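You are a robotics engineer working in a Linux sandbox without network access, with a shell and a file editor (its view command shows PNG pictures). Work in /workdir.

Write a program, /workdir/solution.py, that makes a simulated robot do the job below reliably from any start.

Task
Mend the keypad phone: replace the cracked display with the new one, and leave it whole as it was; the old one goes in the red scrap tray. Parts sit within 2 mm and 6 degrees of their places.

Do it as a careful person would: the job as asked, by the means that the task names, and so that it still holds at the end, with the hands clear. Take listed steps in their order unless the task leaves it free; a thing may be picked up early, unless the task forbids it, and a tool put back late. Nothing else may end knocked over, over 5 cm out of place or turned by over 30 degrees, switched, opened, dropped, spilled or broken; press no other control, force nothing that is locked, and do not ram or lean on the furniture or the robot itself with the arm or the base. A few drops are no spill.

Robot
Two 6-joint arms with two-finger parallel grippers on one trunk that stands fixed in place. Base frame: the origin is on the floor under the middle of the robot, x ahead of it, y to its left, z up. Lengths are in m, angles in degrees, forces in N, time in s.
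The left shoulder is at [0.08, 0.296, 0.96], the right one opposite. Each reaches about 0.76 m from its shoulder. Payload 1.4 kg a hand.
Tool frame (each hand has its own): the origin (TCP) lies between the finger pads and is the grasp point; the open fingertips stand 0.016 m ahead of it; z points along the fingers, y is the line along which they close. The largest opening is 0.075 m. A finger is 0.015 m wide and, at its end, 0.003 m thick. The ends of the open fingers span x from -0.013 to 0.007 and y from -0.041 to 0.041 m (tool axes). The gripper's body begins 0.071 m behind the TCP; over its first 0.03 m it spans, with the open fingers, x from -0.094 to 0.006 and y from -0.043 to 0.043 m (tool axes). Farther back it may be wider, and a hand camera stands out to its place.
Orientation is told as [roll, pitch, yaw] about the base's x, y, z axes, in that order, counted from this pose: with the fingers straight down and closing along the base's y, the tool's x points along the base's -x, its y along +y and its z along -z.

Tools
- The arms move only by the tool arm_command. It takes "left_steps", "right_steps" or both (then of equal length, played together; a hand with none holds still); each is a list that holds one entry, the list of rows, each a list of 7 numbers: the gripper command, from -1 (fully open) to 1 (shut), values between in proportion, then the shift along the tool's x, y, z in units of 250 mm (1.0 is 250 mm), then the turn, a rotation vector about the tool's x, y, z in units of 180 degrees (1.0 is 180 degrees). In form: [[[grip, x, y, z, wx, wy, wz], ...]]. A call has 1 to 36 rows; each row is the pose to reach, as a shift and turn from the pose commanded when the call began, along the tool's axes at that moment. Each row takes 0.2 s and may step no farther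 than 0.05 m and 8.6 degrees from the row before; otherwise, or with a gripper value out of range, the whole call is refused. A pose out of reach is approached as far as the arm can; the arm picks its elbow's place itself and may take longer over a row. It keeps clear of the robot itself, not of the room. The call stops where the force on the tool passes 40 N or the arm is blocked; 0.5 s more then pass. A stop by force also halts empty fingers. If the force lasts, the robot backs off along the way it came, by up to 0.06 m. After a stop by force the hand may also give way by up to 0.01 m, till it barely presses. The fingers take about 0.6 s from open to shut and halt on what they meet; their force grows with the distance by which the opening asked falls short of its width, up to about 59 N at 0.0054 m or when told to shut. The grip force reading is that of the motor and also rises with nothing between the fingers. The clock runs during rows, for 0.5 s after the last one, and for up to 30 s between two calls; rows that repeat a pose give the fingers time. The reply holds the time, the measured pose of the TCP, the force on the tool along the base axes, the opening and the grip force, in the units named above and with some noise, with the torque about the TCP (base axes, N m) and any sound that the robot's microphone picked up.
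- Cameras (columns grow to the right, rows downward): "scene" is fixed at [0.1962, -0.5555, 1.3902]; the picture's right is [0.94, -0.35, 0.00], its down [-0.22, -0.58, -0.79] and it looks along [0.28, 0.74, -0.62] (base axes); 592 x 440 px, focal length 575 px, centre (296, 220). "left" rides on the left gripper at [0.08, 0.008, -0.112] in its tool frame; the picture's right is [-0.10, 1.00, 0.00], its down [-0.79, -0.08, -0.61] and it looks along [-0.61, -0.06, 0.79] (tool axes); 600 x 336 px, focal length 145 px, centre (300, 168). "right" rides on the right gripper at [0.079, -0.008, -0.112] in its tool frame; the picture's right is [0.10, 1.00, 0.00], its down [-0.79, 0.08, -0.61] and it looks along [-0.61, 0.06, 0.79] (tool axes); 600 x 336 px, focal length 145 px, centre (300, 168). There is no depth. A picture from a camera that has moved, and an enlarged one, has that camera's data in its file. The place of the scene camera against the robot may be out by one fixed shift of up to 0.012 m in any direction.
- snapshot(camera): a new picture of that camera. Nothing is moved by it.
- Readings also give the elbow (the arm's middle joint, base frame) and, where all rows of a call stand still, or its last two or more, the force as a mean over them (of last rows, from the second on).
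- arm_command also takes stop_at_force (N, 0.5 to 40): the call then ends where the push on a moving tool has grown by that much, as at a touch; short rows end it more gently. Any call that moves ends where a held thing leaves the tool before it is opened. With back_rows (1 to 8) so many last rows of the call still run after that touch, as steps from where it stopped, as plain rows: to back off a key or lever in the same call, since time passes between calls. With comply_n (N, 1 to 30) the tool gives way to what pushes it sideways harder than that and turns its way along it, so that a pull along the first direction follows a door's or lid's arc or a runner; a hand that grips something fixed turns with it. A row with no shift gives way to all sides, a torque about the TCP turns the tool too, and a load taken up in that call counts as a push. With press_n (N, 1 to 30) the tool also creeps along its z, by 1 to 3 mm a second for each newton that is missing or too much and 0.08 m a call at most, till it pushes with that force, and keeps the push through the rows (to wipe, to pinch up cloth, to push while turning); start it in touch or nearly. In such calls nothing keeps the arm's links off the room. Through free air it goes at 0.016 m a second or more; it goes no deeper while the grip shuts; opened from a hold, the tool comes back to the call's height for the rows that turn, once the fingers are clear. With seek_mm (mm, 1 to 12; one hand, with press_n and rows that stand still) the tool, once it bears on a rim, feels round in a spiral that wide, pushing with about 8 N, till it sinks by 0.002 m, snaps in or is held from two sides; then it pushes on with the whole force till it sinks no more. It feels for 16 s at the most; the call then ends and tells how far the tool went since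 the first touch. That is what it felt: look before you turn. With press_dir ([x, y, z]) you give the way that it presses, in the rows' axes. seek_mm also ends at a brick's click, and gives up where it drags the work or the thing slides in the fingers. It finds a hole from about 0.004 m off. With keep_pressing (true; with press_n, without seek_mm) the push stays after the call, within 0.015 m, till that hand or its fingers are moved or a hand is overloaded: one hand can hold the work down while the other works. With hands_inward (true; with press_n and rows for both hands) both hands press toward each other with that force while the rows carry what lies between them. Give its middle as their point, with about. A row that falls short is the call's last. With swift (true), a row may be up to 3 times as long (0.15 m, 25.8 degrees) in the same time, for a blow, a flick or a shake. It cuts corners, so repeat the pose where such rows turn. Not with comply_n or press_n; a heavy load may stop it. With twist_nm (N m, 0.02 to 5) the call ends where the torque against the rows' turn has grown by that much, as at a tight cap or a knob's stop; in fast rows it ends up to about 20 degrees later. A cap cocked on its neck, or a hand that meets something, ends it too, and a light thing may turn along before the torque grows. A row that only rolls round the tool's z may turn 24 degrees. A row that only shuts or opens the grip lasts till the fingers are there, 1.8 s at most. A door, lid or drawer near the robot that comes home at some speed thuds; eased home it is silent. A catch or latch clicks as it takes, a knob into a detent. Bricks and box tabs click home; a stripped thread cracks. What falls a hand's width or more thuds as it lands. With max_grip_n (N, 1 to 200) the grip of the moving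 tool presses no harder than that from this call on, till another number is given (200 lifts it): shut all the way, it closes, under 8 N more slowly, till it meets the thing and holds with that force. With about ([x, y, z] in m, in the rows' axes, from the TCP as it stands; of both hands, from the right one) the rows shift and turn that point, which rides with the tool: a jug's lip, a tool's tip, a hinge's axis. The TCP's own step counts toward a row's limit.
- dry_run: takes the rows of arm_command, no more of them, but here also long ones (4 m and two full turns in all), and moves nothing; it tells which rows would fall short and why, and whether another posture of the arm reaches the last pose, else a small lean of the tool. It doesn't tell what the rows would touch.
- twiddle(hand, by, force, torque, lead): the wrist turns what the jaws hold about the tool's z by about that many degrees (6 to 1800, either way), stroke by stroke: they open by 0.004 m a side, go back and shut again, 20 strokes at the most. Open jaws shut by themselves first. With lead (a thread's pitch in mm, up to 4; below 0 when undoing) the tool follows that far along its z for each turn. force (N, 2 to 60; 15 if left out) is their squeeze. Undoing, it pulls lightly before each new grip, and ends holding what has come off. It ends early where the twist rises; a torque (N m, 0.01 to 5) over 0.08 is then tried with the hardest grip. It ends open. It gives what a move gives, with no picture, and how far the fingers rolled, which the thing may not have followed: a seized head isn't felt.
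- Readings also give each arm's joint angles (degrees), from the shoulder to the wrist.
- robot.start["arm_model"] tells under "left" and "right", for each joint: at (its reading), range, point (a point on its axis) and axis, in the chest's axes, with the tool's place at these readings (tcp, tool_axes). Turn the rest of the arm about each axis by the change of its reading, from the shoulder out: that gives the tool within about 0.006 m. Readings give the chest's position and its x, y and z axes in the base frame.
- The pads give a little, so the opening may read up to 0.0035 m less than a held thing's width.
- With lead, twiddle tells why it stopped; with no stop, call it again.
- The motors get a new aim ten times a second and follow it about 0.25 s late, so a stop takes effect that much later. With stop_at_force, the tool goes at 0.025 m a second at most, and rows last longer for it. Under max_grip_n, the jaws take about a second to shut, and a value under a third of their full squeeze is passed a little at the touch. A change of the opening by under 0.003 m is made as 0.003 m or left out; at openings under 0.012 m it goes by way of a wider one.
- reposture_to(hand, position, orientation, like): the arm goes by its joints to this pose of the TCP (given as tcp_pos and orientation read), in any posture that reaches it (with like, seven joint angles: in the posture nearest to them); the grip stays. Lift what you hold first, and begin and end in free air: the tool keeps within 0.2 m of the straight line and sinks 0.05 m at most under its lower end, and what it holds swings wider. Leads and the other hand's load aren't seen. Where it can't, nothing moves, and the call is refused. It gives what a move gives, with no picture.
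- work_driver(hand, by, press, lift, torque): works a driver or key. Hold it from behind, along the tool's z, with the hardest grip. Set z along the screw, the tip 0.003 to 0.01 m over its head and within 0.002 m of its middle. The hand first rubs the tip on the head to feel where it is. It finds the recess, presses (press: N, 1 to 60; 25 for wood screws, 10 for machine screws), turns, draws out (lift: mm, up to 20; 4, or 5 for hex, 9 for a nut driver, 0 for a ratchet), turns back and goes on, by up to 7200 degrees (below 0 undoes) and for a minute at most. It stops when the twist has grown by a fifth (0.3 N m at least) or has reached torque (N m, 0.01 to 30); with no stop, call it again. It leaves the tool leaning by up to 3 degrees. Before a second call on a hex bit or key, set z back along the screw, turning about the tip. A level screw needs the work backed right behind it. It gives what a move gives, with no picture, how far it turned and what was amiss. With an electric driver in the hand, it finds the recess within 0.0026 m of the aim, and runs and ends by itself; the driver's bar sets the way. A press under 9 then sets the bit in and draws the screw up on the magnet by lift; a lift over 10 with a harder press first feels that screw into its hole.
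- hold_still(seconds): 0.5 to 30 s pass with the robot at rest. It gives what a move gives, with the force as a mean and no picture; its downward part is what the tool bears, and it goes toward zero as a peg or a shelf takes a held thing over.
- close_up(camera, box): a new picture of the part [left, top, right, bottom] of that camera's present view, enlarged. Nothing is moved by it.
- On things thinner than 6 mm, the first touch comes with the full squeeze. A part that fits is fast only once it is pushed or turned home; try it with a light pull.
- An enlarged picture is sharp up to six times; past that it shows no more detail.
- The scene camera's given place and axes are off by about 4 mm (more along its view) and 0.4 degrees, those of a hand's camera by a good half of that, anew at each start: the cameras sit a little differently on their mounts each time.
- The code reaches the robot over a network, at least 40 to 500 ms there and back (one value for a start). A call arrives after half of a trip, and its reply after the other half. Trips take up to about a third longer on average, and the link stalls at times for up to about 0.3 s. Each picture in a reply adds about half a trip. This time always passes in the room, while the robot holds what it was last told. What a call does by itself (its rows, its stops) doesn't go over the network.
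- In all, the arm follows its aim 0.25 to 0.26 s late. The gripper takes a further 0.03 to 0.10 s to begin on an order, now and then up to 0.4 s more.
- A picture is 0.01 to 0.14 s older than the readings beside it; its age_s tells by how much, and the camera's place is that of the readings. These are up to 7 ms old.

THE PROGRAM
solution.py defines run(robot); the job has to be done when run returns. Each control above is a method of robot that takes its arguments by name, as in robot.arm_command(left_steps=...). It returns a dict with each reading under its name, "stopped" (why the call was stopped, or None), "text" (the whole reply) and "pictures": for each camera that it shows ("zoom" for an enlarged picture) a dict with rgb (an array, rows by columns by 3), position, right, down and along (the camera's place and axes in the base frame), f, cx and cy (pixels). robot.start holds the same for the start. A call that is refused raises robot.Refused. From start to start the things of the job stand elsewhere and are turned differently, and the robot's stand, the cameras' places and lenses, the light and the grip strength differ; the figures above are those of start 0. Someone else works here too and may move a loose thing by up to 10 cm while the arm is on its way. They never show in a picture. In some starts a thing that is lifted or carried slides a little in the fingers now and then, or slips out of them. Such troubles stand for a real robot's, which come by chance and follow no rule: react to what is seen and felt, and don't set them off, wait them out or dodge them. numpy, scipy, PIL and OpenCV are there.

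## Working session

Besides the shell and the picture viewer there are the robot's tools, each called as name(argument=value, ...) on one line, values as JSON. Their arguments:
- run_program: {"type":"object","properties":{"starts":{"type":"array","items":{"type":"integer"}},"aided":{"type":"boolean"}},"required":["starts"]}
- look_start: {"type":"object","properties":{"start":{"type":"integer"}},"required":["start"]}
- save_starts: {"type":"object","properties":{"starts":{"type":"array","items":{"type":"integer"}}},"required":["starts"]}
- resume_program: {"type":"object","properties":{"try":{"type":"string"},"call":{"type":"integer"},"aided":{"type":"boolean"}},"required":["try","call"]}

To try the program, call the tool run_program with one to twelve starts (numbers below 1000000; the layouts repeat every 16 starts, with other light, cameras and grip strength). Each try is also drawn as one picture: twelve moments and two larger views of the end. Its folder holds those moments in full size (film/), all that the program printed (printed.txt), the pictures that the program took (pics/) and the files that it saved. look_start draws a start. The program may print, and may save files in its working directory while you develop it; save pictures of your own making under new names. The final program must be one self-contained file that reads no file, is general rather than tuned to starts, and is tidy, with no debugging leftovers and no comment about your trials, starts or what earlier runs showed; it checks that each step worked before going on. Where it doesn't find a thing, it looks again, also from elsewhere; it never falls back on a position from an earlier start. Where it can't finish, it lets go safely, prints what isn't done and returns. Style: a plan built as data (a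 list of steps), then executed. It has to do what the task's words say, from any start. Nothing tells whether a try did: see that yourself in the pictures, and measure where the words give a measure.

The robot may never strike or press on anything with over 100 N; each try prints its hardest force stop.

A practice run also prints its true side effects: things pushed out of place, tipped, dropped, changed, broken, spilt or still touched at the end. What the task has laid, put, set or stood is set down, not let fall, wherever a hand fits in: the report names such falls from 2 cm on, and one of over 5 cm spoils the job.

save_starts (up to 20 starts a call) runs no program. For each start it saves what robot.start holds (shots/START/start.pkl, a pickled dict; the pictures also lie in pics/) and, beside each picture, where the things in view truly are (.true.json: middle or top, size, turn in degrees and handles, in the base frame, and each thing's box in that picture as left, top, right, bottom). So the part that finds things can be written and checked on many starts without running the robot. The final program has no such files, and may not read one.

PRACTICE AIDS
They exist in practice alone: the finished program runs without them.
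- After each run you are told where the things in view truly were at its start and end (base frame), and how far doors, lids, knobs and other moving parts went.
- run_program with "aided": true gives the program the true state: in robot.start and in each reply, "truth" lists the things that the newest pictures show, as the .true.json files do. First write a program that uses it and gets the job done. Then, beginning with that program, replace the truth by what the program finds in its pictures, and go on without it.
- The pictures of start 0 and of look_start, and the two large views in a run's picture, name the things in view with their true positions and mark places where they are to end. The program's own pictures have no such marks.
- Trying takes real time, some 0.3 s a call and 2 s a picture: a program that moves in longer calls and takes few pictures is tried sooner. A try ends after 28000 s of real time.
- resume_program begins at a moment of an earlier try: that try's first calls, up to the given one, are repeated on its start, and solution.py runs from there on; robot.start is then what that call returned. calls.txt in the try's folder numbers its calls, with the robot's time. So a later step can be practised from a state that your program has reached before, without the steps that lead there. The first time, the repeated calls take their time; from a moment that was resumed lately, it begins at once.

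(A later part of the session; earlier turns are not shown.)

View /workdir/m.png

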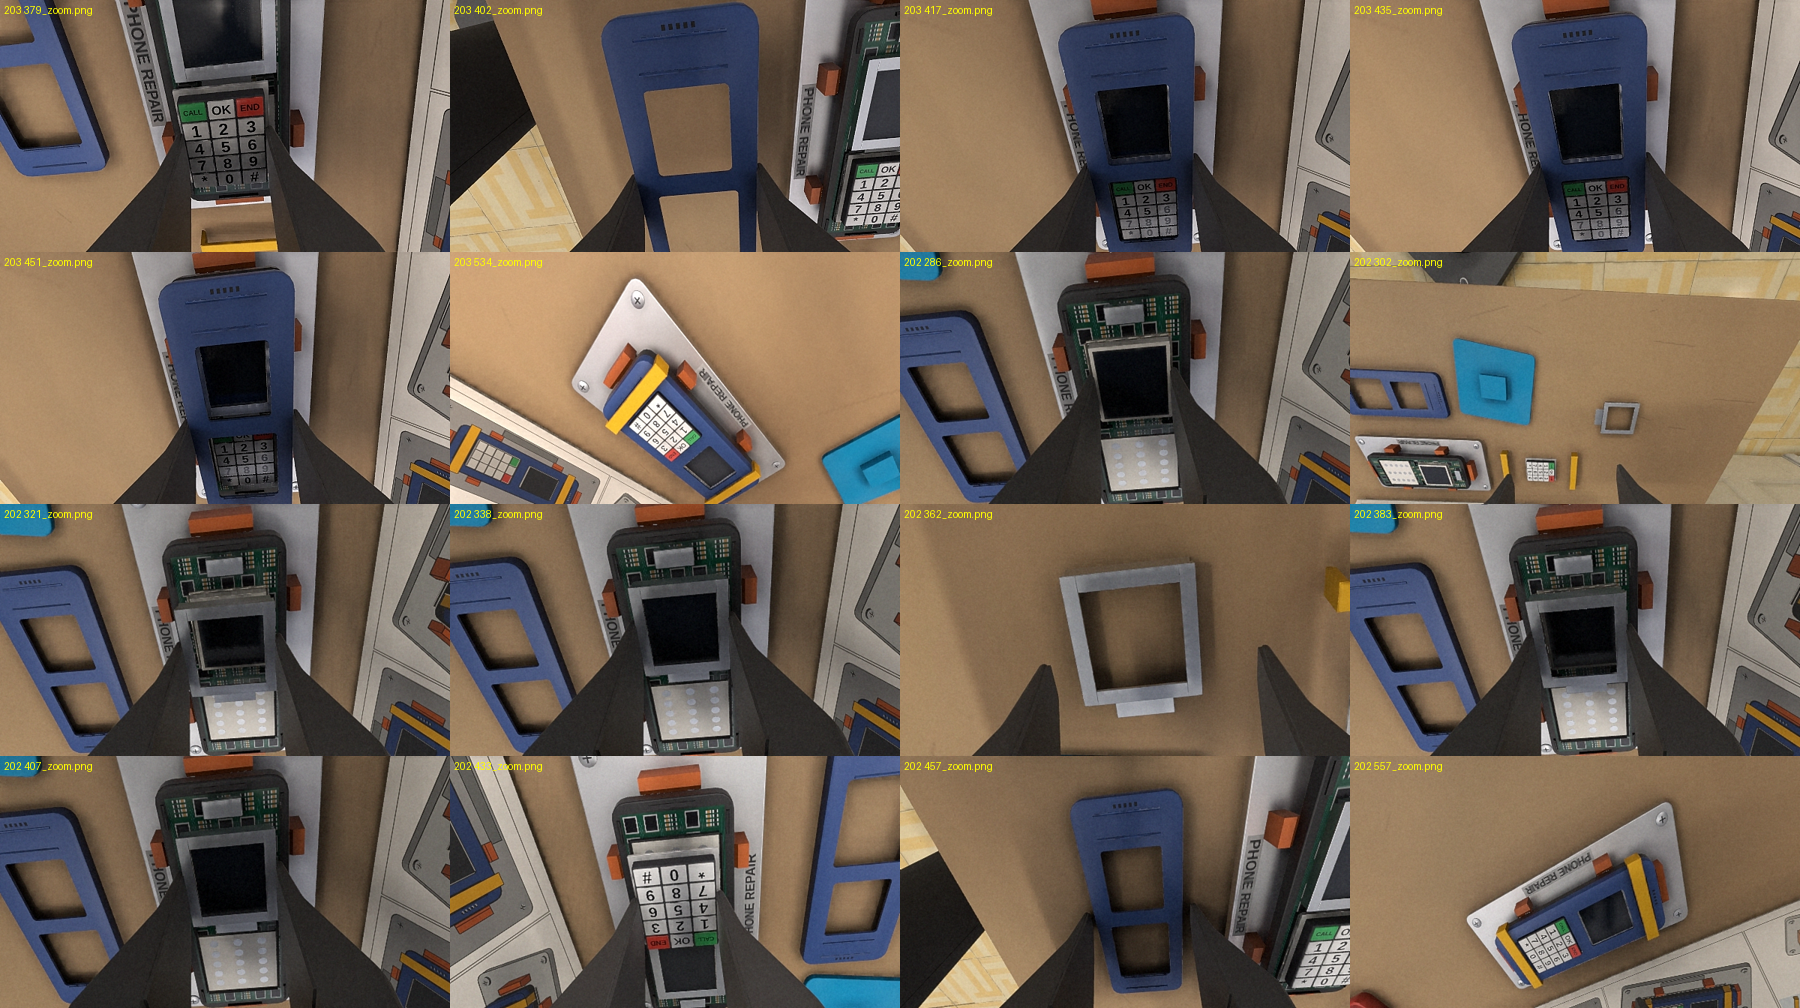

